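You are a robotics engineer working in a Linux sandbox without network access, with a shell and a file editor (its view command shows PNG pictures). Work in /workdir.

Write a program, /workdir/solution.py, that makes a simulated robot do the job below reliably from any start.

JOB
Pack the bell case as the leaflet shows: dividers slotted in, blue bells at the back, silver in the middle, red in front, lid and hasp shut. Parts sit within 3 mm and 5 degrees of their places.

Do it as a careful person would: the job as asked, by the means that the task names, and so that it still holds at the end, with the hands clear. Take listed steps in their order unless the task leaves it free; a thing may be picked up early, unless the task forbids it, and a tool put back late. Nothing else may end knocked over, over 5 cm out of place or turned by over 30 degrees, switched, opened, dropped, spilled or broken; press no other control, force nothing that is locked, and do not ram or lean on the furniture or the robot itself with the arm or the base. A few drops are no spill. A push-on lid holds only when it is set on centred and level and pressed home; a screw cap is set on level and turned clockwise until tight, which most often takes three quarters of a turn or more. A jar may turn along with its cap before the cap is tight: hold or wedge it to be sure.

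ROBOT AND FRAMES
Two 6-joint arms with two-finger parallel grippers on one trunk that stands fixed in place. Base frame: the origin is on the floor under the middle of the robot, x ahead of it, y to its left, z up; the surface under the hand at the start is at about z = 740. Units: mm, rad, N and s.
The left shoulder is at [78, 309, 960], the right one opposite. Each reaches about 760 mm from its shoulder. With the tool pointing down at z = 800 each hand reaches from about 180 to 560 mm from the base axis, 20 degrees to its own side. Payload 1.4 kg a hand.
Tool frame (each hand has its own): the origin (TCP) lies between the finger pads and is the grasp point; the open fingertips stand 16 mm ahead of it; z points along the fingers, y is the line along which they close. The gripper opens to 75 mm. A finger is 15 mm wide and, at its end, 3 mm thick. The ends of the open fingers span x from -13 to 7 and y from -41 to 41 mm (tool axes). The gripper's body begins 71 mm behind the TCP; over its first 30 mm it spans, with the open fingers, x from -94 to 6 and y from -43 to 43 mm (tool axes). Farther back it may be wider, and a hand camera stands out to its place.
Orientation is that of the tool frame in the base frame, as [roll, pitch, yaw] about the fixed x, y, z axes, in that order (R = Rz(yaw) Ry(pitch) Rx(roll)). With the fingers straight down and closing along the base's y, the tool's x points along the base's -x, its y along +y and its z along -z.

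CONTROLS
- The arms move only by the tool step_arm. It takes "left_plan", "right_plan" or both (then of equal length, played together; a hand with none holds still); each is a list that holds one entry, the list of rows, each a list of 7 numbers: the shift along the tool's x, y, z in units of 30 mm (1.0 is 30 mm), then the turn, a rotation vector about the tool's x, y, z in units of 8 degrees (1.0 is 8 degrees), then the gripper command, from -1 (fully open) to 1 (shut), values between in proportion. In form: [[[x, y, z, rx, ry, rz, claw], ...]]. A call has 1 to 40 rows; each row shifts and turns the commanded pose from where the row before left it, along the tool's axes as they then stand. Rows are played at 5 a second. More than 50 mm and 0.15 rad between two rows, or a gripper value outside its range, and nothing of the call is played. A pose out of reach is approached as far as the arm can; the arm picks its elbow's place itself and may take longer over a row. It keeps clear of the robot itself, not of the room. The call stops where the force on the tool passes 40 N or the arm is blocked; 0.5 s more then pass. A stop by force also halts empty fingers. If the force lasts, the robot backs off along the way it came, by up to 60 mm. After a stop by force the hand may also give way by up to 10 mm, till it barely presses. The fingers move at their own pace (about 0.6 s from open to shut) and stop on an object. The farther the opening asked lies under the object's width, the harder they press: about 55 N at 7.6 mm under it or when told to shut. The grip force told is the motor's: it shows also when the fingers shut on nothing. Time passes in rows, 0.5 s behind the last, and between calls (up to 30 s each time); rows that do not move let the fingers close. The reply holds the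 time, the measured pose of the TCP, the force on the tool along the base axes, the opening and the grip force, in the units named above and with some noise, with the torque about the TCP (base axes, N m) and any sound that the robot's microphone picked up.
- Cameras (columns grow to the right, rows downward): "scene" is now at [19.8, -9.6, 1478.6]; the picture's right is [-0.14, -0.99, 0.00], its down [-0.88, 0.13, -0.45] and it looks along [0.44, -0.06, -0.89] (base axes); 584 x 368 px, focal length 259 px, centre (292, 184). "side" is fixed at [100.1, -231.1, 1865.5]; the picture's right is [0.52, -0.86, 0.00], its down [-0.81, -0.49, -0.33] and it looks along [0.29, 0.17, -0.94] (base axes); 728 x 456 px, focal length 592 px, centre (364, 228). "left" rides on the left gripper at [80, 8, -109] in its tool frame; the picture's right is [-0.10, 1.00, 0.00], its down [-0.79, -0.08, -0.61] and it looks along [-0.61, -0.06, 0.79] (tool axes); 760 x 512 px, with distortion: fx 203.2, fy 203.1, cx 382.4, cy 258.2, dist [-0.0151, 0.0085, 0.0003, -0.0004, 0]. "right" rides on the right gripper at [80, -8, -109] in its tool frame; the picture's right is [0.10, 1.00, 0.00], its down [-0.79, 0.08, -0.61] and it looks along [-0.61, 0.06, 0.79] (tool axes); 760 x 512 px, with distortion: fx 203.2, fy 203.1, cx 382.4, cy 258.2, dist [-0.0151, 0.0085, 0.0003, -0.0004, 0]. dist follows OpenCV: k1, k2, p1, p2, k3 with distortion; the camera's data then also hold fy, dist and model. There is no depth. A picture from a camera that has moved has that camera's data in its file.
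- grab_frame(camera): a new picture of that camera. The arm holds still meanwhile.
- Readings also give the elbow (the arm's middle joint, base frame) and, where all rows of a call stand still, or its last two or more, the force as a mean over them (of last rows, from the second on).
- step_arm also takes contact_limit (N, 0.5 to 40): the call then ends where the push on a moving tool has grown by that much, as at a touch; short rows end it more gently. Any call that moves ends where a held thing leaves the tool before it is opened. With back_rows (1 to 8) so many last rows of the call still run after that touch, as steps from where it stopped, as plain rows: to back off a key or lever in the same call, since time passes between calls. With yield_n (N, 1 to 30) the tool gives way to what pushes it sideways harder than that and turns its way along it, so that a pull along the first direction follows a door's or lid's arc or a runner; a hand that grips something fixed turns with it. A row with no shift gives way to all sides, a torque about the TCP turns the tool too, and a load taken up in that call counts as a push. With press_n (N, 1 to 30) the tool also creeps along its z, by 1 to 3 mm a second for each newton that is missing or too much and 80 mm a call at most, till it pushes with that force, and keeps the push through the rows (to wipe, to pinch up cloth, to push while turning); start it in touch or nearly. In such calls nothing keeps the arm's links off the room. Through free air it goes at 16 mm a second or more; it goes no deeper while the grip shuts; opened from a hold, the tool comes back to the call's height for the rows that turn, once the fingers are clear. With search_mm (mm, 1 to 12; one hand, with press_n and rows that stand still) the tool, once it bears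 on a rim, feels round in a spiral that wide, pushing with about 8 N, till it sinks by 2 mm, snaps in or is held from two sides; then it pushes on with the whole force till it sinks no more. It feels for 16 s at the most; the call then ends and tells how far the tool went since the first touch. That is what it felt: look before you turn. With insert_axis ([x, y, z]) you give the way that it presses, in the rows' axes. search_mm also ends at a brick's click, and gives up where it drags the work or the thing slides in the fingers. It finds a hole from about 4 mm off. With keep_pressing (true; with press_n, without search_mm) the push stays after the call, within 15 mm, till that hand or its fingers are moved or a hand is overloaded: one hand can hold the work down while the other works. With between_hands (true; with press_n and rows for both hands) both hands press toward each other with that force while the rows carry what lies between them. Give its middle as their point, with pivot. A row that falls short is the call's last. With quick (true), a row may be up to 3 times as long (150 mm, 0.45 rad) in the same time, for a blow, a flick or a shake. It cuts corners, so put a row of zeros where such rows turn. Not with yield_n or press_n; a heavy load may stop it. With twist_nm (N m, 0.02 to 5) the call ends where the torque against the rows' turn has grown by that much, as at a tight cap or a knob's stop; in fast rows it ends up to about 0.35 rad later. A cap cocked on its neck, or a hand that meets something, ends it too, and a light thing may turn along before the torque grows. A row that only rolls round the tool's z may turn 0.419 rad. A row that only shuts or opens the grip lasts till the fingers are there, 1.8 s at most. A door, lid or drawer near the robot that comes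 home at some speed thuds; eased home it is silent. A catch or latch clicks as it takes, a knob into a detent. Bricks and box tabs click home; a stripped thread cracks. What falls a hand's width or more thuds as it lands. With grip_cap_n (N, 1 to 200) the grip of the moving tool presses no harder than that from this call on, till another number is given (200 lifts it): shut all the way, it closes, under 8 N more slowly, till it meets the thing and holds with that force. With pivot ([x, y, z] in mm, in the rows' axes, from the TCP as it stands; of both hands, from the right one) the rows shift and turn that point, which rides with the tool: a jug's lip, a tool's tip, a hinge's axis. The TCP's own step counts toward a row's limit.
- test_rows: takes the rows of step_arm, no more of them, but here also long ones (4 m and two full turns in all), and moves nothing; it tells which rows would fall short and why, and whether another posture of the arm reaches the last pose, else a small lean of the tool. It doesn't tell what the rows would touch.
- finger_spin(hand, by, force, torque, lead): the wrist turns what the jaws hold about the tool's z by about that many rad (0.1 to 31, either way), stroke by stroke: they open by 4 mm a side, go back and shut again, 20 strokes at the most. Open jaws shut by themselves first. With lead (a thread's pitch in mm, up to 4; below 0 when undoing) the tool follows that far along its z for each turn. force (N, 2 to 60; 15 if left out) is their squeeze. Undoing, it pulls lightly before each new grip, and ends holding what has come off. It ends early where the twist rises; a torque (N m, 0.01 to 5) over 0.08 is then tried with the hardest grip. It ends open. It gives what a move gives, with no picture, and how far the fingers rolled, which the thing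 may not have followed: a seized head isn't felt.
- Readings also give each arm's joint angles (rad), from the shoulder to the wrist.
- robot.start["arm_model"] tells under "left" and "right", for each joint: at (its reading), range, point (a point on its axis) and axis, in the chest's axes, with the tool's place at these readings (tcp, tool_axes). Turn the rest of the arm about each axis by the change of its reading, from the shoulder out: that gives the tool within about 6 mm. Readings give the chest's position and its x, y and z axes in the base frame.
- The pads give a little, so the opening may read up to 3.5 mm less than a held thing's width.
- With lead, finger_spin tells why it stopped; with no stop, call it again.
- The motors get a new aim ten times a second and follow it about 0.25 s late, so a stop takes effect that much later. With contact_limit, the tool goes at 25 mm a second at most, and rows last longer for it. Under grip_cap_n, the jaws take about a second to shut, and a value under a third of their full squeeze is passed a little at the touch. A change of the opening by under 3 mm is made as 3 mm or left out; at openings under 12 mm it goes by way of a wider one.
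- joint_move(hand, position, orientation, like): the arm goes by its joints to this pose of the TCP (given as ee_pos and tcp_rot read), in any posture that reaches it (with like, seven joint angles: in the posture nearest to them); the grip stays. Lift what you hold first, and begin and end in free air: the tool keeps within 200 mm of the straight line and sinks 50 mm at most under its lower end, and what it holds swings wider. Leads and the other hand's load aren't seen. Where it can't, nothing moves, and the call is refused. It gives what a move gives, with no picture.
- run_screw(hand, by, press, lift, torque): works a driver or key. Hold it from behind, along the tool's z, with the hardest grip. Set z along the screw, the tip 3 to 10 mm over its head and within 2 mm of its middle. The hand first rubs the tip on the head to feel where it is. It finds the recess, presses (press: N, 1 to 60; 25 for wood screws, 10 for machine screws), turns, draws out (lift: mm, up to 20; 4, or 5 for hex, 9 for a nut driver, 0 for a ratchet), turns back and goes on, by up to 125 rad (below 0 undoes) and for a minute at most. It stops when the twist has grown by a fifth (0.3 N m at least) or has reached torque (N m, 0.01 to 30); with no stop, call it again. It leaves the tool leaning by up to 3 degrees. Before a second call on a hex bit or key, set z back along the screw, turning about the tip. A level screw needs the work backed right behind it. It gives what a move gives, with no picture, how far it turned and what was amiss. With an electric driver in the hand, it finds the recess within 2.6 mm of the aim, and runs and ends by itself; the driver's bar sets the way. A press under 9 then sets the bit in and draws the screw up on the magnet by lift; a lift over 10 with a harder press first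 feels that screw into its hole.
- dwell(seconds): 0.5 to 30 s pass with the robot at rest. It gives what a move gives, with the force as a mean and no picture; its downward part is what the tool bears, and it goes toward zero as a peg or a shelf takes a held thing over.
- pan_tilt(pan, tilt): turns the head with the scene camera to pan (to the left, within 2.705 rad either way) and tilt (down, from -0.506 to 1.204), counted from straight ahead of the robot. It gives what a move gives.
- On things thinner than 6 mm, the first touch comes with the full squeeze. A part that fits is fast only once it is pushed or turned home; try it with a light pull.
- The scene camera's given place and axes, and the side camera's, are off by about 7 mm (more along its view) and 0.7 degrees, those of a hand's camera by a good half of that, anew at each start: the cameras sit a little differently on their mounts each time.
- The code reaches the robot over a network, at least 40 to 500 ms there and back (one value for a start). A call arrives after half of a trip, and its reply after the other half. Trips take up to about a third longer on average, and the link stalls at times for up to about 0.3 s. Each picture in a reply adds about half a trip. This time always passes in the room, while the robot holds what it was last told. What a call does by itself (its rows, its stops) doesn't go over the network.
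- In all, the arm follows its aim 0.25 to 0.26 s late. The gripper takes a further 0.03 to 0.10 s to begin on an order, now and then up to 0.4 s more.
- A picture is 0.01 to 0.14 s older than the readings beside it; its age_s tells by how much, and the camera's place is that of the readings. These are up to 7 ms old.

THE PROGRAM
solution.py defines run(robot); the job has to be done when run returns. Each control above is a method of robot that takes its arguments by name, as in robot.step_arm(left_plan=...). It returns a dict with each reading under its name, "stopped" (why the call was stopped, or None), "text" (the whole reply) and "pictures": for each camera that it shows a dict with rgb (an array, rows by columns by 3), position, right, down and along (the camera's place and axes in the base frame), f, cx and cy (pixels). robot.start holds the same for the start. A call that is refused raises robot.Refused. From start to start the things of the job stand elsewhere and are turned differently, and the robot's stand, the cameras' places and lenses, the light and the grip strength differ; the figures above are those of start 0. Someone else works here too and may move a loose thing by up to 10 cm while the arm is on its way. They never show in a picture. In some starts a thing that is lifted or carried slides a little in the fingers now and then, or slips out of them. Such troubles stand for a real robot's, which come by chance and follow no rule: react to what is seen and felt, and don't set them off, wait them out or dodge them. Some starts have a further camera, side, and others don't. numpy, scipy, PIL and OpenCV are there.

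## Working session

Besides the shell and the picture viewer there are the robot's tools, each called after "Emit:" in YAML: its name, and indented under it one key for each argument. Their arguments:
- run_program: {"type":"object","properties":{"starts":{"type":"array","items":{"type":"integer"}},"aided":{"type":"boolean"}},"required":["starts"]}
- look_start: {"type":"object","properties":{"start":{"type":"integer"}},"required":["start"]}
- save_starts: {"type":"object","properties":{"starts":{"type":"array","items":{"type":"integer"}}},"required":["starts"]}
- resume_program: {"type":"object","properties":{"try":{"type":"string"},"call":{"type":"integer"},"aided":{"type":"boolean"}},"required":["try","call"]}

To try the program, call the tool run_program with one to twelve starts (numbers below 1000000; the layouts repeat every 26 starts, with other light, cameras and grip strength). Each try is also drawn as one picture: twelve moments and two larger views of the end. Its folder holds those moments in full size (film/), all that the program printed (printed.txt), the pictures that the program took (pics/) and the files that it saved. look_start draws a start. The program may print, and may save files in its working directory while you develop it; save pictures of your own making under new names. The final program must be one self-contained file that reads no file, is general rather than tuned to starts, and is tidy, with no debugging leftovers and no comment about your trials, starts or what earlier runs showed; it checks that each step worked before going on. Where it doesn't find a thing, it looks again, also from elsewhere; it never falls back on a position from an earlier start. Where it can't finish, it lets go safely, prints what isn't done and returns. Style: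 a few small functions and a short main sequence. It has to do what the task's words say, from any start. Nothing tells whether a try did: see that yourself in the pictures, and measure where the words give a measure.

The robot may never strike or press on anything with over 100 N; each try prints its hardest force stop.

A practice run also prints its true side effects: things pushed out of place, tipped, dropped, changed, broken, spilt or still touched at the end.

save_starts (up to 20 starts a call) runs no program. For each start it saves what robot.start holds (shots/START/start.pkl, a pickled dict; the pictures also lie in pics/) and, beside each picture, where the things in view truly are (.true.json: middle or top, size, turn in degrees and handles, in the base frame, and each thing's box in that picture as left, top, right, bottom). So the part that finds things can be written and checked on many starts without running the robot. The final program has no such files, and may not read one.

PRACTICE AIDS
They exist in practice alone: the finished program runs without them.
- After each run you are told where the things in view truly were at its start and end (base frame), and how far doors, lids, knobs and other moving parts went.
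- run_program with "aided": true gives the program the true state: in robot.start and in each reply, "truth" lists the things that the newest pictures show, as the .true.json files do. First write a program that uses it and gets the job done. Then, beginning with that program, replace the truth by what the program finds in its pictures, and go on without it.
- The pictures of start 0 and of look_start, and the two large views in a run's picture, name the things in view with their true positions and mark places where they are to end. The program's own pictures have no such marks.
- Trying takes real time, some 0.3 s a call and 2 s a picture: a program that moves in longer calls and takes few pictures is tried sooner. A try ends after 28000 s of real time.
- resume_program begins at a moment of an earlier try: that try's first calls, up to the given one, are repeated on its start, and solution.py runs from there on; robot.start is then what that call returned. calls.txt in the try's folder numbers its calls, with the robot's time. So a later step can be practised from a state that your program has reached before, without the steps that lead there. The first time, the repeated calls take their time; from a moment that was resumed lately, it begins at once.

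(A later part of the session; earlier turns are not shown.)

Emit:
run_program:
  starts: [72,73,74,75,76,77,78,79,80,81,82,83]

```text
start 72: the program ran to its end; ended at 449 s after 246 calls; force stops 0; side effects: none; picture: runs/049_start72/film.png
truly, at the start (base frame, mm): bell case middle [408.0, -9.0, 768.0], turned -110.0 degrees; long divider middle [472.0, 270.0, 767.0], turned -83.0 degrees; short divider middle [392.0, 261.0, 767.0], turned -83.0 degrees; long divider middle [432.0, 266.0, 767.0], turned -83.0 degrees; short divider middle [353.0, 256.0, 767.0], turned -83.0 degrees; blue souvenir bell middle [460.0, -290.0, 788.0], turned 90.0 degrees; blue souvenir bell middle [310.0, -365.0, 788.0], turned 90.0 degrees; blue souvenir bell middle [385.0, -215.0, 788.0], turned 90.0 degrees; silver souvenir bell middle [310.0, -215.0, 788.0], turned 90.0 degrees; silver souvenir bell middle [460.0, -365.0, 788.0], turned 90.0 degrees; silver souvenir bell middle [385.0, -290.0, 788.0], turned 90.0 degrees; red souvenir bell middle [385.0, -365.0, 788.0], turned 90.0 degrees; red souvenir bell middle [460.0, -215.0, 788.0], turned 90.0 degrees; red souvenir bell middle [310.0, -290.0, 788.0], turned 90.0 degrees; brass hasp middle [534.0, -55.0, 991.0], turned to 80.0 degrees (shut 0.0, open 100.0); bell case lid middle [537.0, -56.0, 877.0], turned to 100.0 degrees (shut 0.0, open 100.0)
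truly, at the end (base frame, mm): bell case middle [408.0, -9.0, 768.0], turned -110.0 degrees; long divider middle [436.0, -19.0, 769.0], turned -110.0 degrees; short divider middle [402.0, -38.0, 769.0], turned -20.0 degrees; long divider middle [386.0, -1.0, 769.0], turned -110.0 degrees; short divider middle [421.0, 17.0, 769.0], turned -20.0 degrees; blue souvenir bell middle [460.0, -290.0, 788.0], turned 90.0 degrees; blue souvenir bell middle [311.0, -365.0, 788.0], turned 91.0 degrees; blue souvenir bell middle [385.0, -215.0, 788.0], turned 90.0 degrees; silver souvenir bell middle [310.0, -215.0, 788.0], turned 90.0 degrees; silver souvenir bell middle [460.0, -365.0, 788.0], turned 90.0 degrees; silver souvenir bell middle [385.0, -290.0, 788.0], turned 90.0 degrees; red souvenir bell middle [385.0, -365.0, 788.0], turned 90.0 degrees; red souvenir bell middle [460.0, -215.0, 788.0], turned 90.0 degrees; red souvenir bell middle [310.0, -290.0, 788.0], turned 90.0 degrees; souvenir bell tray middle [385.0, -290.0, 747.0], turned -90.0 degrees; divider tray middle [412.0, 263.0, 753.0], turned -83.0 degrees
truly, parts that move: brass hasp turns from 0 (shut) to 100 (open) degrees: 80 at the start, 80 to 80 on the way, 80 at the end; bell case lid turns from 0 (shut) to 100 (open) degrees: 100 at the start, 100 to 100 on the way, 100 at the end
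Trouble: the case is not where it was
Trouble: the case is not where it was
Trouble: the case is not where it was
Trouble: the case is not where it was
Trouble: the case is not where it was
Trouble: the case is not where it was
Not done: blue bell, blue bell, blue bell, silver bell, silver bell, silver bell, red bell, red bell, red bell, lid, hasp

start 73: the program ran to its end; ended at 833 s after 518 calls; force stops 0; side effects: none; picture: runs/049_start73/film.png
truly, at the start (base frame, mm): bell case middle [348.0, 118.0, 768.0], turned -89.0 degrees; long divider middle [410.0, 402.0, 767.0], turned -85.0 degrees; short divider middle [331.0, 395.0, 767.0], turned -85.0 degrees; long divider middle [371.0, 398.0, 767.0], turned -85.0 degrees; short divider middle [291.0, 392.0, 767.0], turned -85.0 degrees; blue souvenir bell middle [420.0, -168.0, 788.0], turned 91.0 degrees; blue souvenir bell middle [271.0, -246.0, 788.0], turned 91.0 degrees; blue souvenir bell middle [343.0, -95.0, 788.0], turned 91.0 degrees; silver souvenir bell middle [268.0, -96.0, 788.0], turned 91.0 degrees; silver souvenir bell middle [421.0, -243.0, 788.0], turned 91.0 degrees; silver souvenir bell middle [345.0, -170.0, 788.0], turned 91.0 degrees; red souvenir bell middle [346.0, -245.0, 788.0], turned 91.0 degrees; red souvenir bell middle [418.0, -93.0, 788.0], turned 91.0 degrees; red souvenir bell middle [270.0, -171.0, 788.0], turned 91.0 degrees; brass hasp middle [482.0, 121.0, 991.0], turned to 80.0 degrees (shut 0.0, open 100.0); bell case lid middle [486.0, 121.0, 877.0], turned to 100.0 degrees (shut 0.0, open 100.0)
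truly, at the end (base frame, mm): bell case middle [348.0, 118.0, 768.0], turned -89.0 degrees; long divider middle [379.0, 119.0, 769.0], turned 91.0 degrees; short divider middle [353.0, 89.0, 769.0], turned -179.0 degrees; long divider middle [326.0, 118.0, 769.0], turned 91.0 degrees; short divider middle [351.0, 147.0, 769.0], turned -179.0 degrees; blue souvenir bell middle [405.0, 118.0, 790.0], turned 33.0 degrees; blue souvenir bell middle [406.0, 61.0, 790.0], turned 34.0 degrees; blue souvenir bell middle [403.0, 177.0, 790.0], turned 141.0 degrees; silver souvenir bell middle [352.0, 119.0, 790.0], turned 57.0 degrees; silver souvenir bell middle [354.0, 59.0, 790.0], turned 117.0 degrees; silver souvenir bell middle [352.0, 177.0, 790.0], turned 130.0 degrees; red souvenir bell middle [300.0, 117.0, 790.0], turned 117.0 degrees; red souvenir bell middle [300.0, 176.0, 790.0], turned 140.0 degrees; red souvenir bell middle [301.0, 60.0, 790.0], turned 57.0 degrees; divider tray middle [351.0, 397.0, 753.0], turned -85.0 degrees; bell case lid middle [352.0, 118.0, 828.0], turned to -0.0 degrees (shut 0.0, open 100.0)
truly, parts that move: brass hasp turns from 0 (shut) to 100 (open) degrees: 80 at the start, 0.3 to 81.7 on the way, 0.3 at the end; bell case lid turns from 0 (shut) to 100 (open) degrees: 100 at the start, -0 to 100 on the way, -0 at the end

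start 74: the program ran to its end; ended at 842 s after 563 calls; force stops 0; side effects: none; picture: runs/049_start74/film.png
truly, at the start (base frame, mm): bell case middle [412.0, -24.0, 768.0], turned -93.0 degrees; long divider middle [456.0, 249.0, 767.0], turned -89.0 degrees; short divider middle [376.0, 248.0, 767.0], turned -89.0 degrees; long divider middle [416.0, 248.0, 767.0], turned -89.0 degrees; short divider middle [336.0, 248.0, 767.0], turned -89.0 degrees; blue souvenir bell middle [460.0, -290.0, 788.0], turned 90.0 degrees; blue souvenir bell middle [310.0, -365.0, 788.0], turned 90.0 degrees; blue souvenir bell middle [385.0, -215.0, 788.0], turned 90.0 degrees; silver souvenir bell middle [310.0, -215.0, 788.0], turned 90.0 degrees; silver souvenir bell middle [460.0, -365.0, 788.0], turned 90.0 degrees; silver souvenir bell middle [385.0, -290.0, 788.0], turned 90.0 degrees; red souvenir bell middle [385.0, -365.0, 788.0], turned 90.0 degrees; red souvenir bell middle [460.0, -215.0, 788.0], turned 90.0 degrees; red souvenir bell middle [310.0, -290.0, 788.0], turned 90.0 degrees; souvenir bell tray middle [385.0, -290.0, 747.0], turned -90.0 degrees; brass hasp middle [546.0, -30.0, 991.0], turned to 80.0 degrees (shut 0.0, open 100.0)
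truly, at the end (base frame, mm): bell case middle [412.0, -24.0, 768.0], turned -93.0 degrees; long divider middle [390.0, -23.0, 769.0], turned -93.0 degrees; short divider middle [415.0, -54.0, 769.0], turned -3.0 degrees; long divider middle [443.0, -26.0, 769.0], turned -93.0 degrees; short divider middle [417.0, 5.0, 769.0], turned -3.0 degrees; blue souvenir bell middle [467.0, -84.0, 790.0], turned 159.0 degrees; blue souvenir bell middle [469.0, -28.0, 790.0], turned 161.0 degrees; blue souvenir bell middle [472.0, 31.0, 790.0], turned 89.0 degrees; silver souvenir bell middle [417.0, -23.0, 790.0], turned 64.0 degrees; silver souvenir bell middle [414.0, -82.0, 790.0], turned 136.0 degrees; silver souvenir bell middle [419.0, 33.0, 790.0], turned 65.0 degrees; red souvenir bell middle [363.0, -79.0, 790.0], turned 111.0 degrees; red souvenir bell middle [365.0, -21.0, 790.0], turned 64.0 degrees; souvenir bell tray middle [385.0, -290.0, 747.0], turned -90.0 degrees; divider tray middle [395.0, 248.0, 753.0], turned -89.0 degrees; bell case leaflet middle [635.0, -334.0, 873.0], turned -93.0 degrees
truly, parts that move: brass hasp turns from 0 (shut) to 100 (open) degrees: 80 at the start, -0 to 80 on the way, 0 at the end; bell case lid turns from 0 (shut) to 100 (open) degrees: 100 at the start, -0 to 100 on the way, -0 at the end

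start 75: the program ran to its end; ended at 869 s after 518 calls; force stops 0; side effects: none; picture: runs/049_start75/film.png
truly, at the start (base frame, mm): bell case middle [403.0, 73.0, 768.0], turned -79.0 degrees; long divider middle [422.0, 408.0, 767.0], turned -82.0 degrees; short divider middle [343.0, 396.0, 767.0], turned -82.0 degrees; long divider middle [382.0, 402.0, 767.0], turned -82.0 degrees; short divider middle [303.0, 390.0, 767.0], turned -82.0 degrees; blue souvenir bell middle [416.0, -193.0, 788.0], turned 90.0 degrees; blue souvenir bell middle [266.0, -267.0, 788.0], turned 90.0 degrees; blue souvenir bell middle [342.0, -117.0, 788.0], turned 90.0 degrees; silver souvenir bell middle [267.0, -117.0, 788.0], turned 90.0 degrees; silver souvenir bell middle [434.0, -287.0, 788.0], turned -29.0 degrees; silver souvenir bell middle [341.0, -192.0, 788.0], turned 90.0 degrees; red souvenir bell middle [341.0, -267.0, 788.0], turned 90.0 degrees; red souvenir bell middle [417.0, -118.0, 788.0], turned 90.0 degrees; red souvenir bell middle [266.0, -192.0, 788.0], turned 90.0 degrees; brass hasp middle [534.0, 99.0, 991.0], turned to 80.0 degrees (shut 0.0, open 100.0); souvenir bell tray middle [341.0, -192.0, 747.0], turned -90.0 degrees
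truly, at the end (base frame, mm): bell case middle [403.0, 73.0, 768.0], turned -79.0 degrees; long divider middle [381.0, 69.0, 769.0], turned 101.0 degrees; short divider middle [412.0, 45.0, 769.0], turned -169.0 degrees; long divider middle [432.0, 79.0, 769.0], turned 101.0 degrees; short divider middle [400.0, 103.0, 769.0], turned -169.0 degrees; blue souvenir bell middle [469.0, 28.0, 790.0], turned 110.0 degrees; blue souvenir bell middle [458.0, 84.0, 790.0], turned 147.0 degrees; silver souvenir bell middle [407.0, 75.0, 790.0], turned 63.0 degrees; silver souvenir bell middle [420.0, 17.0, 790.0], turned -9.0 degrees; red souvenir bell middle [368.0, 8.0, 790.0], turned 122.0 degrees; red souvenir bell middle [356.0, 64.0, 790.0], turned 63.0 degrees; divider tray middle [362.0, 399.0, 753.0], turned -81.0 degrees; souvenir bell tray middle [341.0, -192.0, 747.0], turned -90.0 degrees; bell case leaflet middle [616.0, -278.0, 873.0], turned -90.0 degrees
truly, parts that move: brass hasp turns from 0 (shut) to 100 (open) degrees: 80 at the start, -0 to 80.1 on the way, -0 at the end; bell case lid turns from 0 (shut) to 100 (open) degrees: 100 at the start, -0 to 100 on the way, -0 at the end

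start 76: the program ran to its end; ended at 692 s after 421 calls; force stops 0; side effects: none; picture: runs/049_start76/film.png
truly, at the start (base frame, mm): bell case middle [396.0, 193.0, 768.0], turned -114.0 degrees; long divider middle [422.0, 440.0, 767.0], turned -103.0 degrees; short divider middle [344.0, 458.0, 767.0], turned -103.0 degrees; long divider middle [383.0, 449.0, 767.0], turned -103.0 degrees; short divider middle [305.0, 467.0, 767.0], turned -103.0 degrees; blue souvenir bell middle [421.0, -75.0, 788.0], turned 91.0 degrees; blue souvenir bell middle [272.0, -153.0, 788.0], turned 91.0 degrees; blue souvenir bell middle [344.0, -2.0, 788.0], turned 91.0 degrees; silver souvenir bell middle [269.0, -3.0, 788.0], turned 91.0 degrees; silver souvenir bell middle [422.0, -150.0, 788.0], turned 91.0 degrees; silver souvenir bell middle [346.0, -77.0, 788.0], turned 91.0 degrees; red souvenir bell middle [347.0, -152.0, 788.0], turned 91.0 degrees; red souvenir bell middle [419.0, 0.0, 788.0], turned 91.0 degrees; red souvenir bell middle [271.0, -78.0, 788.0], turned 91.0 degrees; brass hasp middle [519.0, 139.0, 991.0], turned to 80.0 degrees (shut 0.0, open 100.0); bell case lid middle [523.0, 137.0, 877.0], turned to 100.0 degrees (shut 0.0, open 100.0)
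truly, at the end (base frame, mm): bell case middle [396.0, 193.0, 768.0], turned -114.0 degrees; long divider middle [424.0, 181.0, 769.0], turned 66.0 degrees; short divider middle [388.0, 165.0, 769.0], turned 156.0 degrees; long divider middle [376.0, 202.0, 769.0], turned -114.0 degrees; short divider middle [411.0, 218.0, 769.0], turned 156.0 degrees; blue souvenir bell middle [446.0, 170.0, 790.0], turned 127.0 degrees; blue souvenir bell middle [425.0, 117.0, 790.0], turned 68.0 degrees; blue souvenir bell middle [471.0, 223.0, 790.0], turned 129.0 degrees; silver souvenir bell middle [399.0, 192.0, 790.0], turned 68.0 degrees; silver souvenir bell middle [376.0, 138.0, 790.0], turned 93.0 degrees; silver souvenir bell middle [423.0, 245.0, 790.0], turned 91.0 degrees; red souvenir bell middle [328.0, 159.0, 790.0], turned 130.0 degrees; red souvenir bell middle [353.0, 212.0, 790.0], turned 116.0 degrees; red souvenir bell middle [375.0, 266.0, 790.0], turned 103.0 degrees; divider tray middle [362.0, 453.0, 753.0], turned -103.0 degrees; brass hasp middle [319.0, 227.0, 783.0], turned to -0.0 degrees (shut 0.0, open 100.0)
truly, parts that move: brass hasp turns from 0 (shut) to 100 (open) degrees: 80 at the start, -0 to 80.1 on the way, -0 at the end; bell case lid turns from 0 (shut) to 100 (open) degrees: 100 at the start, -0 to 100 on the way, -0 at the end

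start 77: the program ran to its end; ended at 973 s after 475 calls; force stops 0; side effects: none; picture: runs/049_start77/film.png
truly, at the start (base frame, mm): bell case middle [437.0, 84.0, 768.0], turned -89.0 degrees; long divider middle [465.0, 318.0, 767.0], turned -108.0 degrees; short divider middle [389.0, 343.0, 767.0], turned -108.0 degrees; long divider middle [427.0, 330.0, 767.0], turned -108.0 degrees; short divider middle [351.0, 355.0, 767.0], turned -108.0 degrees; blue souvenir bell middle [469.0, -230.0, 788.0], turned 91.0 degrees; blue souvenir bell middle [320.0, -309.0, 788.0], turned 91.0 degrees; blue souvenir bell middle [392.0, -157.0, 788.0], turned 91.0 degrees; silver souvenir bell middle [317.0, -159.0, 788.0], turned 91.0 degrees; silver souvenir bell middle [470.0, -305.0, 788.0], turned 91.0 degrees; silver souvenir bell middle [394.0, -232.0, 788.0], turned 91.0 degrees; red souvenir bell middle [395.0, -307.0, 788.0], turned 91.0 degrees; red souvenir bell middle [467.0, -155.0, 788.0], turned 91.0 degrees; red souvenir bell middle [319.0, -234.0, 788.0], turned 91.0 degrees; souvenir bell tray middle [394.0, -232.0, 747.0], turned -89.0 degrees; brass hasp middle [571.0, 87.0, 991.0], turned to 80.0 degrees (shut 0.0, open 100.0)
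truly, at the end (base frame, mm): bell case middle [438.0, 84.0, 768.0], turned -89.0 degrees; long divider middle [467.0, 85.0, 769.0], turned 91.0 degrees; short divider middle [441.0, 55.0, 769.0], turned -179.0 degrees; long divider middle [415.0, 83.0, 769.0], turned 91.0 degrees; short divider middle [440.0, 113.0, 769.0], turned -179.0 degrees; blue souvenir bell middle [495.0, 27.0, 790.0], turned 163.0 degrees; blue souvenir bell middle [494.0, 85.0, 790.0], turned 163.0 degrees; blue souvenir bell middle [492.0, 143.0, 790.0], turned 129.0 degrees; silver souvenir bell middle [442.0, 26.0, 790.0], turned 77.0 degrees; silver souvenir bell middle [442.0, 85.0, 790.0], turned 127.0 degrees; silver souvenir bell middle [441.0, 143.0, 790.0], turned 102.0 degrees; red souvenir bell middle [391.0, 25.0, 790.0], turned 118.0 degrees; red souvenir bell middle [389.0, 82.0, 790.0], turned 90.0 degrees; divider tray middle [404.0, 338.0, 753.0], turned -109.0 degrees; souvenir bell tray middle [394.0, -232.0, 747.0], turned -89.0 degrees
truly, parts that move: brass hasp turns from 0 (shut) to 100 (open) degrees: 80 at the start, -0 to 96.1 on the way, 0 at the end; bell case lid turns from 0 (shut) to 100 (open) degrees: 100 at the start, -0 to 100 on the way, -0 at the end

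start 78: the program ran to its end; ended at 1171 s after 617 calls; force stops 0; side effects: none; picture: runs/049_start78/film.png
truly, at the start (base frame, mm): bell case middle [443.0, 59.0, 768.0], turned -86.0 degrees; long divider middle [447.0, 333.0, 767.0], turned -101.0 degrees; short divider middle [368.0, 349.0, 767.0], turned -101.0 degrees; long divider middle [407.0, 341.0, 767.0], turned -101.0 degrees; short divider middle [329.0, 357.0, 767.0], turned -101.0 degrees; blue souvenir bell middle [463.0, -222.0, 788.0], turned 93.0 degrees; blue souvenir bell middle [317.0, -305.0, 788.0], turned 93.0 degrees; blue souvenir bell middle [383.0, -151.0, 788.0], turned 93.0 degrees; silver souvenir bell middle [309.0, -156.0, 788.0], turned 93.0 degrees; silver souvenir bell middle [467.0, -297.0, 788.0], turned 93.0 degrees; silver souvenir bell middle [388.0, -226.0, 788.0], turned 93.0 degrees; red souvenir bell middle [403.0, -311.0, 788.0], turned -112.0 degrees; red souvenir bell middle [458.0, -147.0, 788.0], turned 93.0 degrees; red souvenir bell middle [313.0, -231.0, 788.0], turned 93.0 degrees; brass hasp middle [577.0, 69.0, 991.0], turned to 80.0 degrees (shut 0.0, open 100.0); bell case lid middle [581.0, 69.0, 877.0], turned to 100.0 degrees (shut 0.0, open 100.0)
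truly, at the end (base frame, mm): bell case middle [443.0, 59.0, 768.0], turned -86.0 degrees; long divider middle [421.0, 57.0, 769.0], turned 94.0 degrees; short divider middle [450.0, 30.0, 769.0], turned -176.0 degrees; long divider middle [474.0, 61.0, 769.0], turned 94.0 degrees; short divider middle [445.0, 88.0, 769.0], turned -176.0 degrees; blue souvenir bell middle [503.0, 6.0, 790.0], turned 120.0 degrees; blue souvenir bell middle [499.0, 63.0, 790.0], turned 157.0 degrees; blue souvenir bell middle [496.0, 122.0, 790.0], turned 132.0 degrees; silver souvenir bell middle [449.0, 60.0, 790.0], turned 75.0 degrees; silver souvenir bell middle [453.0, 1.0, 790.0], turned 126.0 degrees; silver souvenir bell middle [443.0, 119.0, 790.0], turned 132.0 degrees; red souvenir bell middle [396.0, 55.0, 790.0], turned -69.0 degrees; red souvenir bell middle [401.0, -2.0, 790.0], turned 119.0 degrees; red souvenir bell middle [392.0, 114.0, 790.0], turned 87.0 degrees; divider tray middle [388.0, 345.0, 753.0], turned -101.0 degrees; souvenir bell tray middle [388.0, -226.0, 747.0], turned -87.0 degrees
truly, parts that move: brass hasp turns from 0 (shut) to 100 (open) degrees: 80 at the start, -0 to 80.2 on the way, 0 at the end; bell case lid turns from 0 (shut) to 100 (open) degrees: 100 at the start, -0 to 100 on the way, -0 at the end

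start 79: the program ran to its end; ended at 1058 s after 588 calls; force stops 0; side effects: none; picture: runs/049_start79/film.png
truly, at the start (base frame, mm): bell case middle [383.0, 168.0, 768.0], turned -89.0 degrees; long divider middle [413.0, 439.0, 767.0], turned -86.0 degrees; short divider middle [333.0, 433.0, 767.0], turned -86.0 degrees; long divider middle [373.0, 436.0, 767.0], turned -86.0 degrees; short divider middle [293.0, 430.0, 767.0], turned -86.0 degrees; blue souvenir bell middle [408.0, -141.0, 788.0], turned 85.0 degrees; blue souvenir bell middle [252.0, -204.0, 788.0], turned 85.0 degrees; blue souvenir bell middle [340.0, -60.0, 788.0], turned 85.0 degrees; silver souvenir bell middle [265.0, -54.0, 788.0], turned 85.0 degrees; silver souvenir bell middle [418.0, -234.0, 788.0], turned -96.0 degrees; silver souvenir bell middle [334.0, -135.0, 788.0], turned 85.0 degrees; red souvenir bell middle [327.0, -210.0, 788.0], turned 85.0 degrees; red souvenir bell middle [415.0, -67.0, 788.0], turned 85.0 degrees; red souvenir bell middle [259.0, -129.0, 788.0], turned 85.0 degrees; brass hasp middle [517.0, 170.0, 991.0], turned to 80.0 degrees (shut 0.0, open 100.0); bell case lid middle [521.0, 170.0, 877.0], turned to 100.0 degrees (shut 0.0, open 100.0)
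truly, at the end (base frame, mm): bell case middle [383.0, 168.0, 768.0], turned -89.0 degrees; long divider middle [414.0, 168.0, 769.0], turned 91.0 degrees; short divider middle [387.0, 138.0, 769.0], turned -179.0 degrees; long divider middle [361.0, 168.0, 769.0], turned 91.0 degrees; short divider middle [386.0, 197.0, 769.0], turned -179.0 degrees; blue souvenir bell middle [439.0, 168.0, 790.0], turned 132.0 degrees; blue souvenir bell middle [442.0, 110.0, 790.0], turned 13.0 degrees; blue souvenir bell middle [439.0, 227.0, 790.0], turned 118.0 degrees; silver souvenir bell middle [388.0, 168.0, 790.0], turned 75.0 degrees; silver souvenir bell middle [389.0, 111.0, 790.0], turned -35.0 degrees; silver souvenir bell middle [385.0, 227.0, 790.0], turned 107.0 degrees; red souvenir bell middle [336.0, 109.0, 790.0], turned 103.0 degrees; red souvenir bell middle [336.0, 167.0, 790.0], turned 63.0 degrees; red souvenir bell middle [334.0, 224.0, 790.0], turned 87.0 degrees; divider tray middle [353.0, 434.0, 753.0], turned -86.0 degrees; brass hasp middle [298.0, 166.0, 783.0], turned to 1.7 degrees (shut 0.0, open 100.0)
truly, parts that move: brass hasp turns from 0 (shut) to 100 (open) degrees: 80 at the start, 1.7 to 80.1 on the way, 1.7 at the end; bell case lid turns from 0 (shut) to 100 (open) degrees: 100 at the start, -0 to 100 on the way, -0 at the end
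Trouble: stopped in row 9 (right hand): the held thing left the tool; the commanded pose is now the measured one

start 80: the program ran to its end; ended at 736 s after 445 calls; force stops 0; side effects: none; picture: runs/049_start80/film.png
truly, at the start (base frame, mm): bell case middle [430.0, -28.0, 768.0], turned -83.0 degrees; long divider middle [462.0, 274.0, 767.0], turned -80.0 degrees; short divider middle [384.0, 261.0, 767.0], turned -80.0 degrees; long divider middle [423.0, 267.0, 767.0], turned -80.0 degrees; short divider middle [344.0, 254.0, 767.0], turned -80.0 degrees; blue souvenir bell middle [459.0, -286.0, 788.0], turned 92.0 degrees; blue souvenir bell middle [312.0, -366.0, 788.0], turned 92.0 degrees; blue souvenir bell middle [381.0, -214.0, 788.0], turned 92.0 degrees; silver souvenir bell middle [307.0, -217.0, 788.0], turned 92.0 degrees; silver souvenir bell middle [462.0, -361.0, 788.0], turned 92.0 degrees; silver souvenir bell middle [384.0, -289.0, 788.0], turned 92.0 degrees; red souvenir bell middle [387.0, -364.0, 788.0], turned 92.0 degrees; red souvenir bell middle [456.0, -211.0, 788.0], turned 92.0 degrees; red souvenir bell middle [309.0, -291.0, 788.0], turned 92.0 degrees; divider tray middle [403.0, 264.0, 753.0], turned -80.0 degrees; souvenir bell tray middle [384.0, -289.0, 747.0], turned -88.0 degrees
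truly, at the end (base frame, mm): bell case middle [430.0, -28.0, 768.0], turned -83.0 degrees; long divider middle [408.0, -30.0, 769.0], turned -83.0 degrees; short divider middle [437.0, -56.0, 769.0], turned 7.0 degrees; long divider middle [460.0, -24.0, 769.0], turned -83.0 degrees; short divider middle [431.0, 2.0, 769.0], turned 7.0 degrees; blue souvenir bell middle [480.0, 37.0, 790.0], turned 176.0 degrees; blue souvenir bell middle [487.0, -21.0, 790.0], turned 99.0 degrees; silver souvenir bell middle [435.0, -27.0, 790.0], turned 88.0 degrees; silver souvenir bell middle [428.0, 31.0, 790.0], turned 80.0 degrees; red souvenir bell middle [391.0, -92.0, 790.0], turned 123.0 degrees; red souvenir bell middle [382.0, -33.0, 790.0], turned 76.0 degrees; souvenir bell tray middle [384.0, -289.0, 747.0], turned -88.0 degrees; divider tray middle [404.0, 264.0, 753.0], turned -80.0 degrees; bell case leaflet middle [655.0, -372.0, 873.0], turned -98.0 degrees
truly, parts that move: brass hasp turns from 0 (shut) to 100 (open) degrees: 80 at the start, -0 to 80.6 on the way, -0 at the end; bell case lid turns from 0 (shut) to 100 (open) degrees: 100 at the start, -0 to 100 on the way, -0 at the end

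start 81: the program ran to its end; ended at 777 s after 525 calls; force stops 0; side effects: none; picture: runs/049_start81/film.png
truly, at the start (base frame, mm): bell case middle [430.0, 127.0, 768.0], turned -111.0 degrees; long divider middle [465.0, 477.0, 767.0], turned -55.0 degrees; short divider middle [399.0, 432.0, 767.0], turned -55.0 degrees; long divider middle [432.0, 455.0, 767.0], turned -55.0 degrees; short divider middle [366.0, 409.0, 767.0], turned -55.0 degrees; blue souvenir bell middle [460.0, -140.0, 788.0], turned 90.0 degrees; blue souvenir bell middle [310.0, -215.0, 788.0], turned 90.0 degrees; blue souvenir bell middle [385.0, -65.0, 788.0], turned 90.0 degrees; silver souvenir bell middle [310.0, -65.0, 788.0], turned 90.0 degrees; silver souvenir bell middle [460.0, -215.0, 788.0], turned 90.0 degrees; silver souvenir bell middle [385.0, -140.0, 788.0], turned 90.0 degrees; red souvenir bell middle [385.0, -215.0, 788.0], turned 90.0 degrees; red souvenir bell middle [460.0, -65.0, 788.0], turned 90.0 degrees; red souvenir bell middle [306.0, -150.0, 788.0], turned -149.0 degrees; brass hasp middle [554.0, 78.0, 991.0], turned to 80.0 degrees (shut 0.0, open 100.0); bell case lid middle [558.0, 77.0, 877.0], turned to 100.0 degrees (shut 0.0, open 100.0)
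truly, at the end (base frame, mm): bell case middle [430.0, 127.0, 768.0], turned -111.0 degrees; long divider middle [458.0, 116.0, 769.0], turned -111.0 degrees; short divider middle [422.0, 98.0, 769.0], turned -22.0 degrees; long divider middle [409.0, 135.0, 769.0], turned -111.0 degrees; short divider middle [444.0, 153.0, 769.0], turned -22.0 degrees; blue souvenir bell middle [461.0, 50.0, 790.0], turned 140.0 degrees; blue souvenir bell middle [482.0, 107.0, 790.0], turned 129.0 degrees; blue souvenir bell middle [504.0, 160.0, 790.0], turned 116.0 degrees; silver souvenir bell middle [454.0, 180.0, 790.0], turned 93.0 degrees; silver souvenir bell middle [412.0, 71.0, 790.0], turned 104.0 degrees; silver souvenir bell middle [434.0, 127.0, 790.0], turned 117.0 degrees; red souvenir bell middle [385.0, 145.0, 790.0], turned 129.0 degrees; red souvenir bell middle [364.0, 91.0, 790.0], turned 81.0 degrees; red souvenir bell middle [406.0, 199.0, 790.0], turned -158.0 degrees; divider tray middle [415.0, 443.0, 753.0], turned -55.0 degrees; brass hasp middle [351.0, 158.0, 783.0], turned to 0.0 degrees (shut 0.0, open 100.0)
truly, parts that move: brass hasp turns from 0 (shut) to 100 (open) degrees: 80 at the start, -0 to 80.1 on the way, 0 at the end; bell case lid turns from 0 (shut) to 100 (open) degrees: 100 at the start, -0 to 100 on the way, -0 at the end

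start 82: the program ran to its end; ended at 1110 s after 643 calls; force stops 0; side effects: none; picture: runs/049_start82/film.png
truly, at the start (base frame, mm): bell case middle [503.0, 170.0, 768.0], turned -83.0 degrees; long divider middle [515.0, 441.0, 767.0], turned -88.0 degrees; short divider middle [435.0, 438.0, 767.0], turned -88.0 degrees; long divider middle [475.0, 440.0, 767.0], turned -88.0 degrees; short divider middle [395.0, 437.0, 767.0], turned -88.0 degrees; blue souvenir bell middle [511.0, -118.0, 788.0], turned 86.0 degrees; blue souvenir bell middle [357.0, -183.0, 788.0], turned 86.0 degrees; blue souvenir bell middle [441.0, -38.0, 788.0], turned 86.0 degrees; silver souvenir bell middle [367.0, -33.0, 788.0], turned 86.0 degrees; silver souvenir bell middle [506.0, -193.0, 788.0], turned 86.0 degrees; silver souvenir bell middle [436.0, -113.0, 788.0], turned 86.0 degrees; red souvenir bell middle [431.0, -188.0, 788.0], turned 86.0 degrees; red souvenir bell middle [516.0, -43.0, 788.0], turned 86.0 degrees; red souvenir bell middle [362.0, -108.0, 788.0], turned 86.0 degrees; divider tray middle [455.0, 439.0, 753.0], turned -88.0 degrees; souvenir bell tray middle [436.0, -113.0, 747.0], turned -94.0 degrees
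truly, at the end (base frame, mm): bell case middle [503.0, 170.0, 768.0], turned -83.0 degrees; long divider middle [533.0, 174.0, 769.0], turned 97.0 degrees; short divider middle [510.0, 142.0, 769.0], turned -173.0 degrees; long divider middle [481.0, 168.0, 769.0], turned 97.0 degrees; short divider middle [504.0, 200.0, 769.0], turned -173.0 degrees; blue souvenir bell middle [567.0, 120.0, 790.0], turned 175.0 degrees; blue souvenir bell middle [552.0, 236.0, 790.0], turned 139.0 degrees; blue souvenir bell middle [558.0, 178.0, 790.0], turned 128.0 degrees; silver souvenir bell middle [499.0, 229.0, 790.0], turned 105.0 degrees; silver souvenir bell middle [514.0, 113.0, 790.0], turned -169.0 degrees; silver souvenir bell middle [506.0, 171.0, 790.0], turned 117.0 degrees; red souvenir bell middle [464.0, 107.0, 790.0], turned 105.0 degrees; red souvenir bell middle [455.0, 164.0, 790.0], turned 116.0 degrees; red souvenir bell middle [447.0, 222.0, 790.0], turned 118.0 degrees; divider tray middle [454.0, 439.0, 753.0], turned -88.0 degrees; brass hasp middle [419.0, 159.0, 783.0], turned to -0.0 degrees (shut 0.0, open 100.0)
truly, parts that move: bell case lid turns from 0 (shut) to 100 (open) degrees: 100 at the start, -0 to 100 on the way, -0 at the end; brass hasp turns from 0 (shut) to 100 (open) degrees: 80 at the start, -0 to 80.1 on the way, -0 at the end
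Trouble: stopped in row 9 (left hand): the held thing left the tool; the commanded pose is now the measured one

start 83: the program ran to its end; ended at 998 s after 615 calls; force stops 0; side effects: none; picture: runs/049_start83/film.png
truly, at the start (base frame, mm): bell case middle [477.0, 141.0, 768.0], turned -79.0 degrees; long divider middle [497.0, 384.0, 767.0], turned -104.0 degrees; short divider middle [420.0, 402.0, 767.0], turned -104.0 degrees; long divider middle [459.0, 393.0, 767.0], turned -104.0 degrees; short divider middle [381.0, 412.0, 767.0], turned -104.0 degrees; blue souvenir bell middle [513.0, -119.0, 788.0], turned 94.0 degrees; blue souvenir bell middle [369.0, -205.0, 788.0], turned 94.0 degrees; blue souvenir bell middle [432.0, -50.0, 788.0], turned 94.0 degrees; silver souvenir bell middle [358.0, -55.0, 788.0], turned 94.0 degrees; silver souvenir bell middle [518.0, -194.0, 788.0], turned 94.0 degrees; silver souvenir bell middle [438.0, -124.0, 788.0], turned 94.0 degrees; red souvenir bell middle [444.0, -199.0, 788.0], turned 94.0 degrees; red souvenir bell middle [507.0, -44.0, 788.0], turned 94.0 degrees; red souvenir bell middle [363.0, -130.0, 788.0], turned 94.0 degrees; brass hasp middle [609.0, 168.0, 991.0], turned to 80.0 degrees (shut 0.0, open 100.0); bell case lid middle [613.0, 169.0, 877.0], turned to 100.0 degrees (shut 0.0, open 100.0)
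truly, at the end (base frame, mm): bell case middle [478.0, 142.0, 768.0], turned -79.0 degrees; long divider middle [508.0, 147.0, 769.0], turned 101.0 degrees; short divider middle [488.0, 113.0, 769.0], turned -169.0 degrees; long divider middle [456.0, 137.0, 769.0], turned 101.0 degrees; short divider middle [475.0, 171.0, 769.0], turned -169.0 degrees; blue souvenir bell middle [544.0, 95.0, 790.0], turned 92.0 degrees; blue souvenir bell middle [533.0, 153.0, 790.0], turned 140.0 degrees; blue souvenir bell middle [522.0, 210.0, 790.0], turned 140.0 degrees; silver souvenir bell middle [470.0, 200.0, 790.0], turned 131.0 degrees; silver souvenir bell middle [495.0, 86.0, 790.0], turned 115.0 degrees; silver souvenir bell middle [483.0, 143.0, 790.0], turned 107.0 degrees; red souvenir bell middle [431.0, 132.0, 790.0], turned 131.0 degrees; red souvenir bell middle [419.0, 188.0, 790.0], turned 143.0 degrees; red souvenir bell middle [442.0, 75.0, 790.0], turned 119.0 degrees; divider tray middle [439.0, 398.0, 753.0], turned -103.0 degrees; brass hasp middle [395.0, 125.0, 783.0], turned to 0.0 degrees (shut 0.0, open 100.0)
truly, parts that move: brass hasp turns from 0 (shut) to 100 (open) degrees: 80 at the start, -0 to 80.1 on the way, 0 at the end; bell case lid turns from 0 (shut) to 100 (open) degrees: 100 at the start, -0 to 100 on the way, -0 at the end
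```

```bash
cd /workdir; awk '$1>=150' runs/049_start72/notes.txt | grep -v -E "spot (rack|tray)|colour|measure" | cut -c1-150 | head -n 70; ls runs/049_start72/pics | tail -20 | tr '\n' ' '
```

```text
151 look left rack 0.68 [-0.8 -0.5  1.2  0.3  0.4  0.0] 7.57
155 grip 1.60 [ 0.7 -0.5  0.3  0.2  0.1 -0.3]
156 travel left 1 13.55 11.84
158 look left case 0.67 [-0.1 -0.5  0.4 -0.1 -0.2  0.2] 1.85
158 gauge short 0.42 [ 0.0  0.1 -0.2  0.0 -0.1 -0.0]
161 look left case 0.68 [-0.4  0.6  0.3 -0.1 -0.2  0.0] 1.72
161 hover [ 0.7  0.3 -0.5]
165 look left case 0.68 [-0.4  0.7  0.2 -0.1 -0.2 -0.0] 1.80
165 hover [ 0.7  0.2 -0.6]
167 look left case 0.68 [-0.4  1.0  0.3 -0.2 -0.2 -0.1] 2.77
167 hover [ 0.3  0.5 -0.3]
168 down 32 [-1.5 -0.7 31.1 -0.0 -0.1 -0.1]
169 down 15 [-1.2 -1.1 15.8 -0.0 -0.1 -0.1]
170 down -3 [-1.5 -0.5 -0.2  0.0 -0.1  0.0]
173 travel left 1 35.60 15
175 look left case 0.66 [-0.4  2.0  1.8 -0.2 -0.1 -0.1] 10.30
175 put short [0.0 0.0 0.2 0.0 0.0 0.0] 0.14
175 plan right 8.64 -12 24
175 travel left 1 21.04 15
176 travel right 1 15.26 13.26
178 look right tray 0.38 [-0.9  2.5 -1.2 -0.4  0.2 -0.0] 3.77
178 check right blue 108
190 grip 10.90 [-0.2 -0.9  0.4  0.0  0.6  0.0]
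192 gauge blue 0.63 [ 0.7 -0.1 -0.8 -0.1  0.0 -0.0]
192 travel right 3 13.96 11.96
196 look right case 0.39 [-19.4 -34.9   4.0  -2.6  -0.5   0.1] 130.08
196 TROUBLE the case is not where it was
197 travel right 1 13.74 11.74
200 spot case [407.0 -17.2 -20.7] 0.67
200 spot case [565.6 -73.6 -19.5] 0.22
200 spot case [505.6 -52.9 -19.3] 0.27
200 spot case [586.3 -80.5 -19.5] 0.24
200 travel left 1 20.66 15
202 look left case 0.73 [-1.5 -0.0 -0.8  0.1 -0.1 -0.1] 3.01
202 travel left 1 20.49 15
203 travel right 1 13.52 11.52
205 look right case 0.37 [-21.2 -31.7   4.3  -2.8  -0.3  -0.1] 128.15
205 TROUBLE the case is not where it was
206 travel right 1 13.28 11.28
209 spot case [407.0 -17.2 -20.7] 0.67
209 spot case [565.7 -73.6 -19.5] 0.22
209 spot case [505.6 -52.9 -19.3] 0.27
209 spot case [586.3 -80.5 -19.5] 0.24
209 travel left 1 20.48 15
211 look left case 0.73 [-0.8 -0.1 -0.9  0.1 -0.1 -0.1] 2.07
211 travel left 1 20.49 15
212 travel right 1 13.45 11.45
214 look right case 0.31 [-19.7 -27.7   9.4  -0.2  -1.0  -0.7] 51.27
214 TROUBLE the case is not where it was
215 travel right 1 12.90 10.90
218 spot case [407.0 -17.2 -20.7] 0.67
218 spot case [565.6 -73.6 -19.5] 0.22
218 spot case [505.6 -52.9 -19.4] 0.27
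218 spot case [586.3 -80.5 -19.5] 0.24
218 travel left 1 20.32 15
220 look left case 0.72 [-0.2  0.1 -1.1  0.1 -0.0 -0.0] 1.76
220 travel left 1 20.41 15
221 travel right 1 13.48 11.48
223 look right case 0.31 [-21.4 -33.2   6.9  -1.0  -0.1  -0.4] 66.51
223 TROUBLE the case is not where it was
224 travel right 1 13.49 11.49
227 spot case [407.0 -17.2 -20.7] 0.68
227 spot case [565.6 -73.6 -19.5] 0.22
227 spot case [505.6 -52.9 -19.3] 0.27
227 spot case [586.3 -80.5 -19.4] 0.24
227 travel left 1 20.62 15
229 look left case 0.72 [-0.4 -0.2 -0.9  0.1 -0.0 -0.0] 1.61
229 travel left 1 20.40 15
230 travel right 1 13.65 11.65
232 look right case 0.37 [-20.6 -32.0   3.8  -2.7  -0.6  -0.1] 124.87
251_right.json 251_right.png 255_scene.json 255_scene.png 257_left.json 257_left.png 261_right.json 261_right.png 265_scene.json 265_scene.png 267_left.json 267_left.png 271_right.json 271_right.png 275_scene.json 275_scene.png 277_left.json 277_left.png 280_right.json 280_right.png 
```

View /workdir/runs/049_start72/film.png

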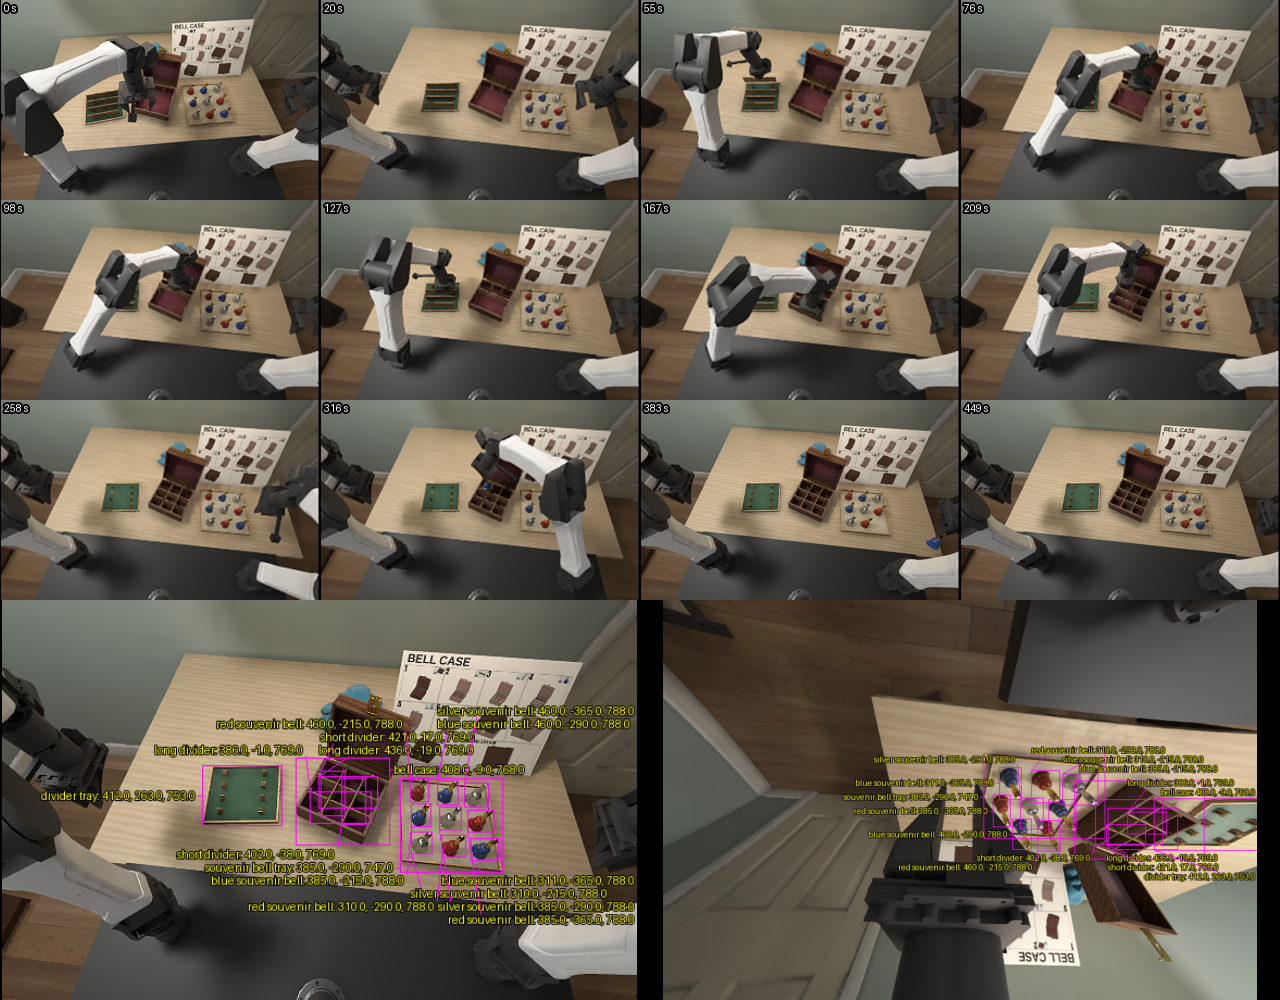

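```bash
cd /workdir && cat ov.py; grep -E "look right|calibrate|look left case" runs/049_start72/notes.txt | head -12 | cut -c1-120; grep -E "spot" runs/049_start72/notes.txt | head -12; for s in 73 74 75 76 77 78 79 80 81 82 83; do echo -n "$s: "; grep -m1 "look right case" runs/049_start$s/notes.txt;  echo -n "    "; grep -m1 "look left tray" runs/049_start$s/notes.txt || echo; done
```

```text
"""replays a run with core.py and draws the fitted edges: ov.py rundir call,call,... [crop] [scale]"""
import sys,dev,core,ba,numpy as np,cv2,importlib.util
d=sys.argv[1]; want=[int(x) for x in sys.argv[2].split(',')]; crop=tuple(map(int,sys.argv[3].split(','))) if len(sys.argv)>3 else (200,60,560,330); sc=int(sys.argv[4]) if len(sys.argv)>4 else 2
sp=importlib.util.spec_from_file_location('sol',d+'/solution.py'); S=importlib.util.module_from_spec(sp); sp.loader.exec_module(S)
R=dev.Replay(d); ims={}; of=S.fit
def fit(view,shape,pose_at,size,blocks,*a,**k):
    x,q=of(view,shape,pose_at,size,blocks,*a,**k)
    if R.n in want:
        T=pose_at(x); e,own=shape(S.apply(S.inv(T),view.pose[:3,3])); P=S.apply(T,e[:,0]); P=P[view.shows(P,S.placed(T,own)+list(blocks))]
        class V: rgb=next(iter(R.L[R.n][2]['pictures'].values()))['rgb']
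        first=R.n not in ims
        ims[R.n]=ba.overlay(V,view.pixels(P),None,sc,(0,255,0) if first else (0,255,255),ims.get(R.n),1.4)
    return x,q
S.fit=fit
def note(*w):
    if R.n>max(want): raise IndexError
S.note=note
R._last={"text":"","left_force":0,"right_force":0}
try: S._run(R)
except IndexError: pass
ba.save('v/a.png',[ims[n][crop[1]*sc:crop[3]*sc,crop[0]*sc:crop[2]*sc] for n in want if n in ims],2 if len(want)<5 else 3)
  6 calibrate 0.73 [-1.5  0.4 -0.7  0.2 -0.1  0.0]
  8 calibrate 0.61 [-1.4  0.4 -0.8  0.2 -0.2  0.0]
 10 calibrate 0.70 [-1.5  0.2 -0.7  0.2 -0.1  0.0]
 12 look right tray 0.46 [-0.1  3.4 12.0 -0.7  5.6 -3.4] 14.42
 15 calibrate 0.86 [-0.9 -0.3  4.0 -0.5  0.3 -0.1]
 19 look left case 0.73 [-0.3 -5.7 -1.9  0.4 -0.0 -0.2] 2.42
 34 look left case 0.66 [-3.1 -1.4 -2.0 -0.2 -0.9  0.3] 25.35
 45 look left case 0.65 [-0.1  0.2 -1.8 -0.2 -0.7 -0.1] 11.25
 55 look left case 0.67 [ 0.6  0.5 -1.5 -0.2 -0.6 -0.1] 8.51
 65 look left case 0.66 [ 0.8  0.6 -1.3 -0.2 -0.5 -0.1] 7.19
 67 look left case 0.67 [ 1.1  0.4 -1.0 -0.1 -0.4 -0.1] 6.08
 69 look left case 0.66 [ 0.6  0.5 -0.8 -0.1 -0.4 -0.1] 3.93
  4 spot case [407.1 -17.3 -20.7] 0.67
  4 spot case [486.5 -46.3 -19.5] 0.23
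  4 spot case [407.1 -17.4 -20.6] 0.66
  4 spot case [407.1 -17.3 -20.7] 0.67
  4 spot rack [411.0 255.2   6.2] 0.61
  4 spot rack [410.9 255.2   6.2] 0.60
  4 spot rack [403.4 326.9   6.0] 0.29
  4 spot rack [411.0 255.2   6.1] 0.60
  4 spot tray [ 378.5 -294.2   -0.5] 0.53
  4 spot tray [ 300.9 -293.6   -0.5] 0.28
  4 spot tray [ 424.8 -294.6   -0.3] 0.33
  4 spot tray [ 377.9 -357.9   -0.3] 0.27
73: 194 look right case 0.76 [-3.0 -4.5 -5.4 -0.0 -0.0  0.5] 20.34
    147 look left tray 0.48 [-0.4 -4.7 -2.5  0.6 -1.1  0.3] 27.03
74: 164 look right case 0.67 [18.4 -1.1 -9.4 -0.9  0.4 -0.4] 36.54
    
75: 175 look right case 0.72 [ 7.2  0.6 -8.6 -0.5 -0.5  1.2] 16.74
    234 look left tray 0.42 [ 2.2 -1.6 -5.8  0.3 -1.2 -0.0] 56.07
76: 200 look right case 0.59 [-3.4 -6.1 -3.4 -0.3 -0.3  0.1] 13.43
    120 look left tray 0.43 [  8.4 -18.6  -9.7   0.8  -0.8   0.2] 31.99
77: 205 look right case 0.73 [-2.4 -0.1  0.2  0.0 -0.3  1.1] 11.95
    165 look left tray 0.47 [ -7.1 -10.1   2.0   0.8  -0.8   0.1] 32.30
78: 236 look right case 0.67 [-1.1  8.4 -2.9 -0.2 -0.3  1.3] 18.65
    191 look left tray 0.40 [-8.3 -5.3  2.5 -0.2 -0.9  0.1] 33.49
79: 224 look right case 0.73 [-8.6 -3.5  9.9 -0.5  0.2  0.7] 12.56
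    167 look left tray 0.47 [  8.4 -11.2  -8.2  -0.5  -1.0  -1.0] 22.45
80: 156 look right case 0.67 [ 2.3 10.7 -7.6 -0.7 -0.3  0.0] 9.71
    
81: 262 look right case 0.74 [-3.8 -2.4  0.2  0.2  0.1  0.5] 12.02
    166 look left tray 0.53 [-3.7  1.0  2.0 -1.2 -0.9 -0.9] 19.64
82: 583 look right case 0.74 [ 0.7 -0.5 -4.1 -0.4 -0.2  0.3] 23.91
    181 look left tray 0.47 [-6.3 -4.3 -1.3 -0.1 -1.2 -1.2] 66.20
83: 353 look right case 0.70 [-17.8 -14.6   5.6  -1.1  -0.4  -0.4] 37.38
    190 look left tray 0.45 [ 16.2 -22.9 -12.0   1.3  -0.6   0.8] 37.82
```

```bash
cd /workdir && python3 ov.py runs/049_start72 196,12 130,0,630,360 1 >/dev/null; python3 - <<'E'
import cv2
im=cv2.imread('/workdir/v/a.png'); cv2.imwrite('/workdir/v/a.png',cv2.resize(im,None,fx=1.4,fy=1.4))
E
```

```text
(no output)
```

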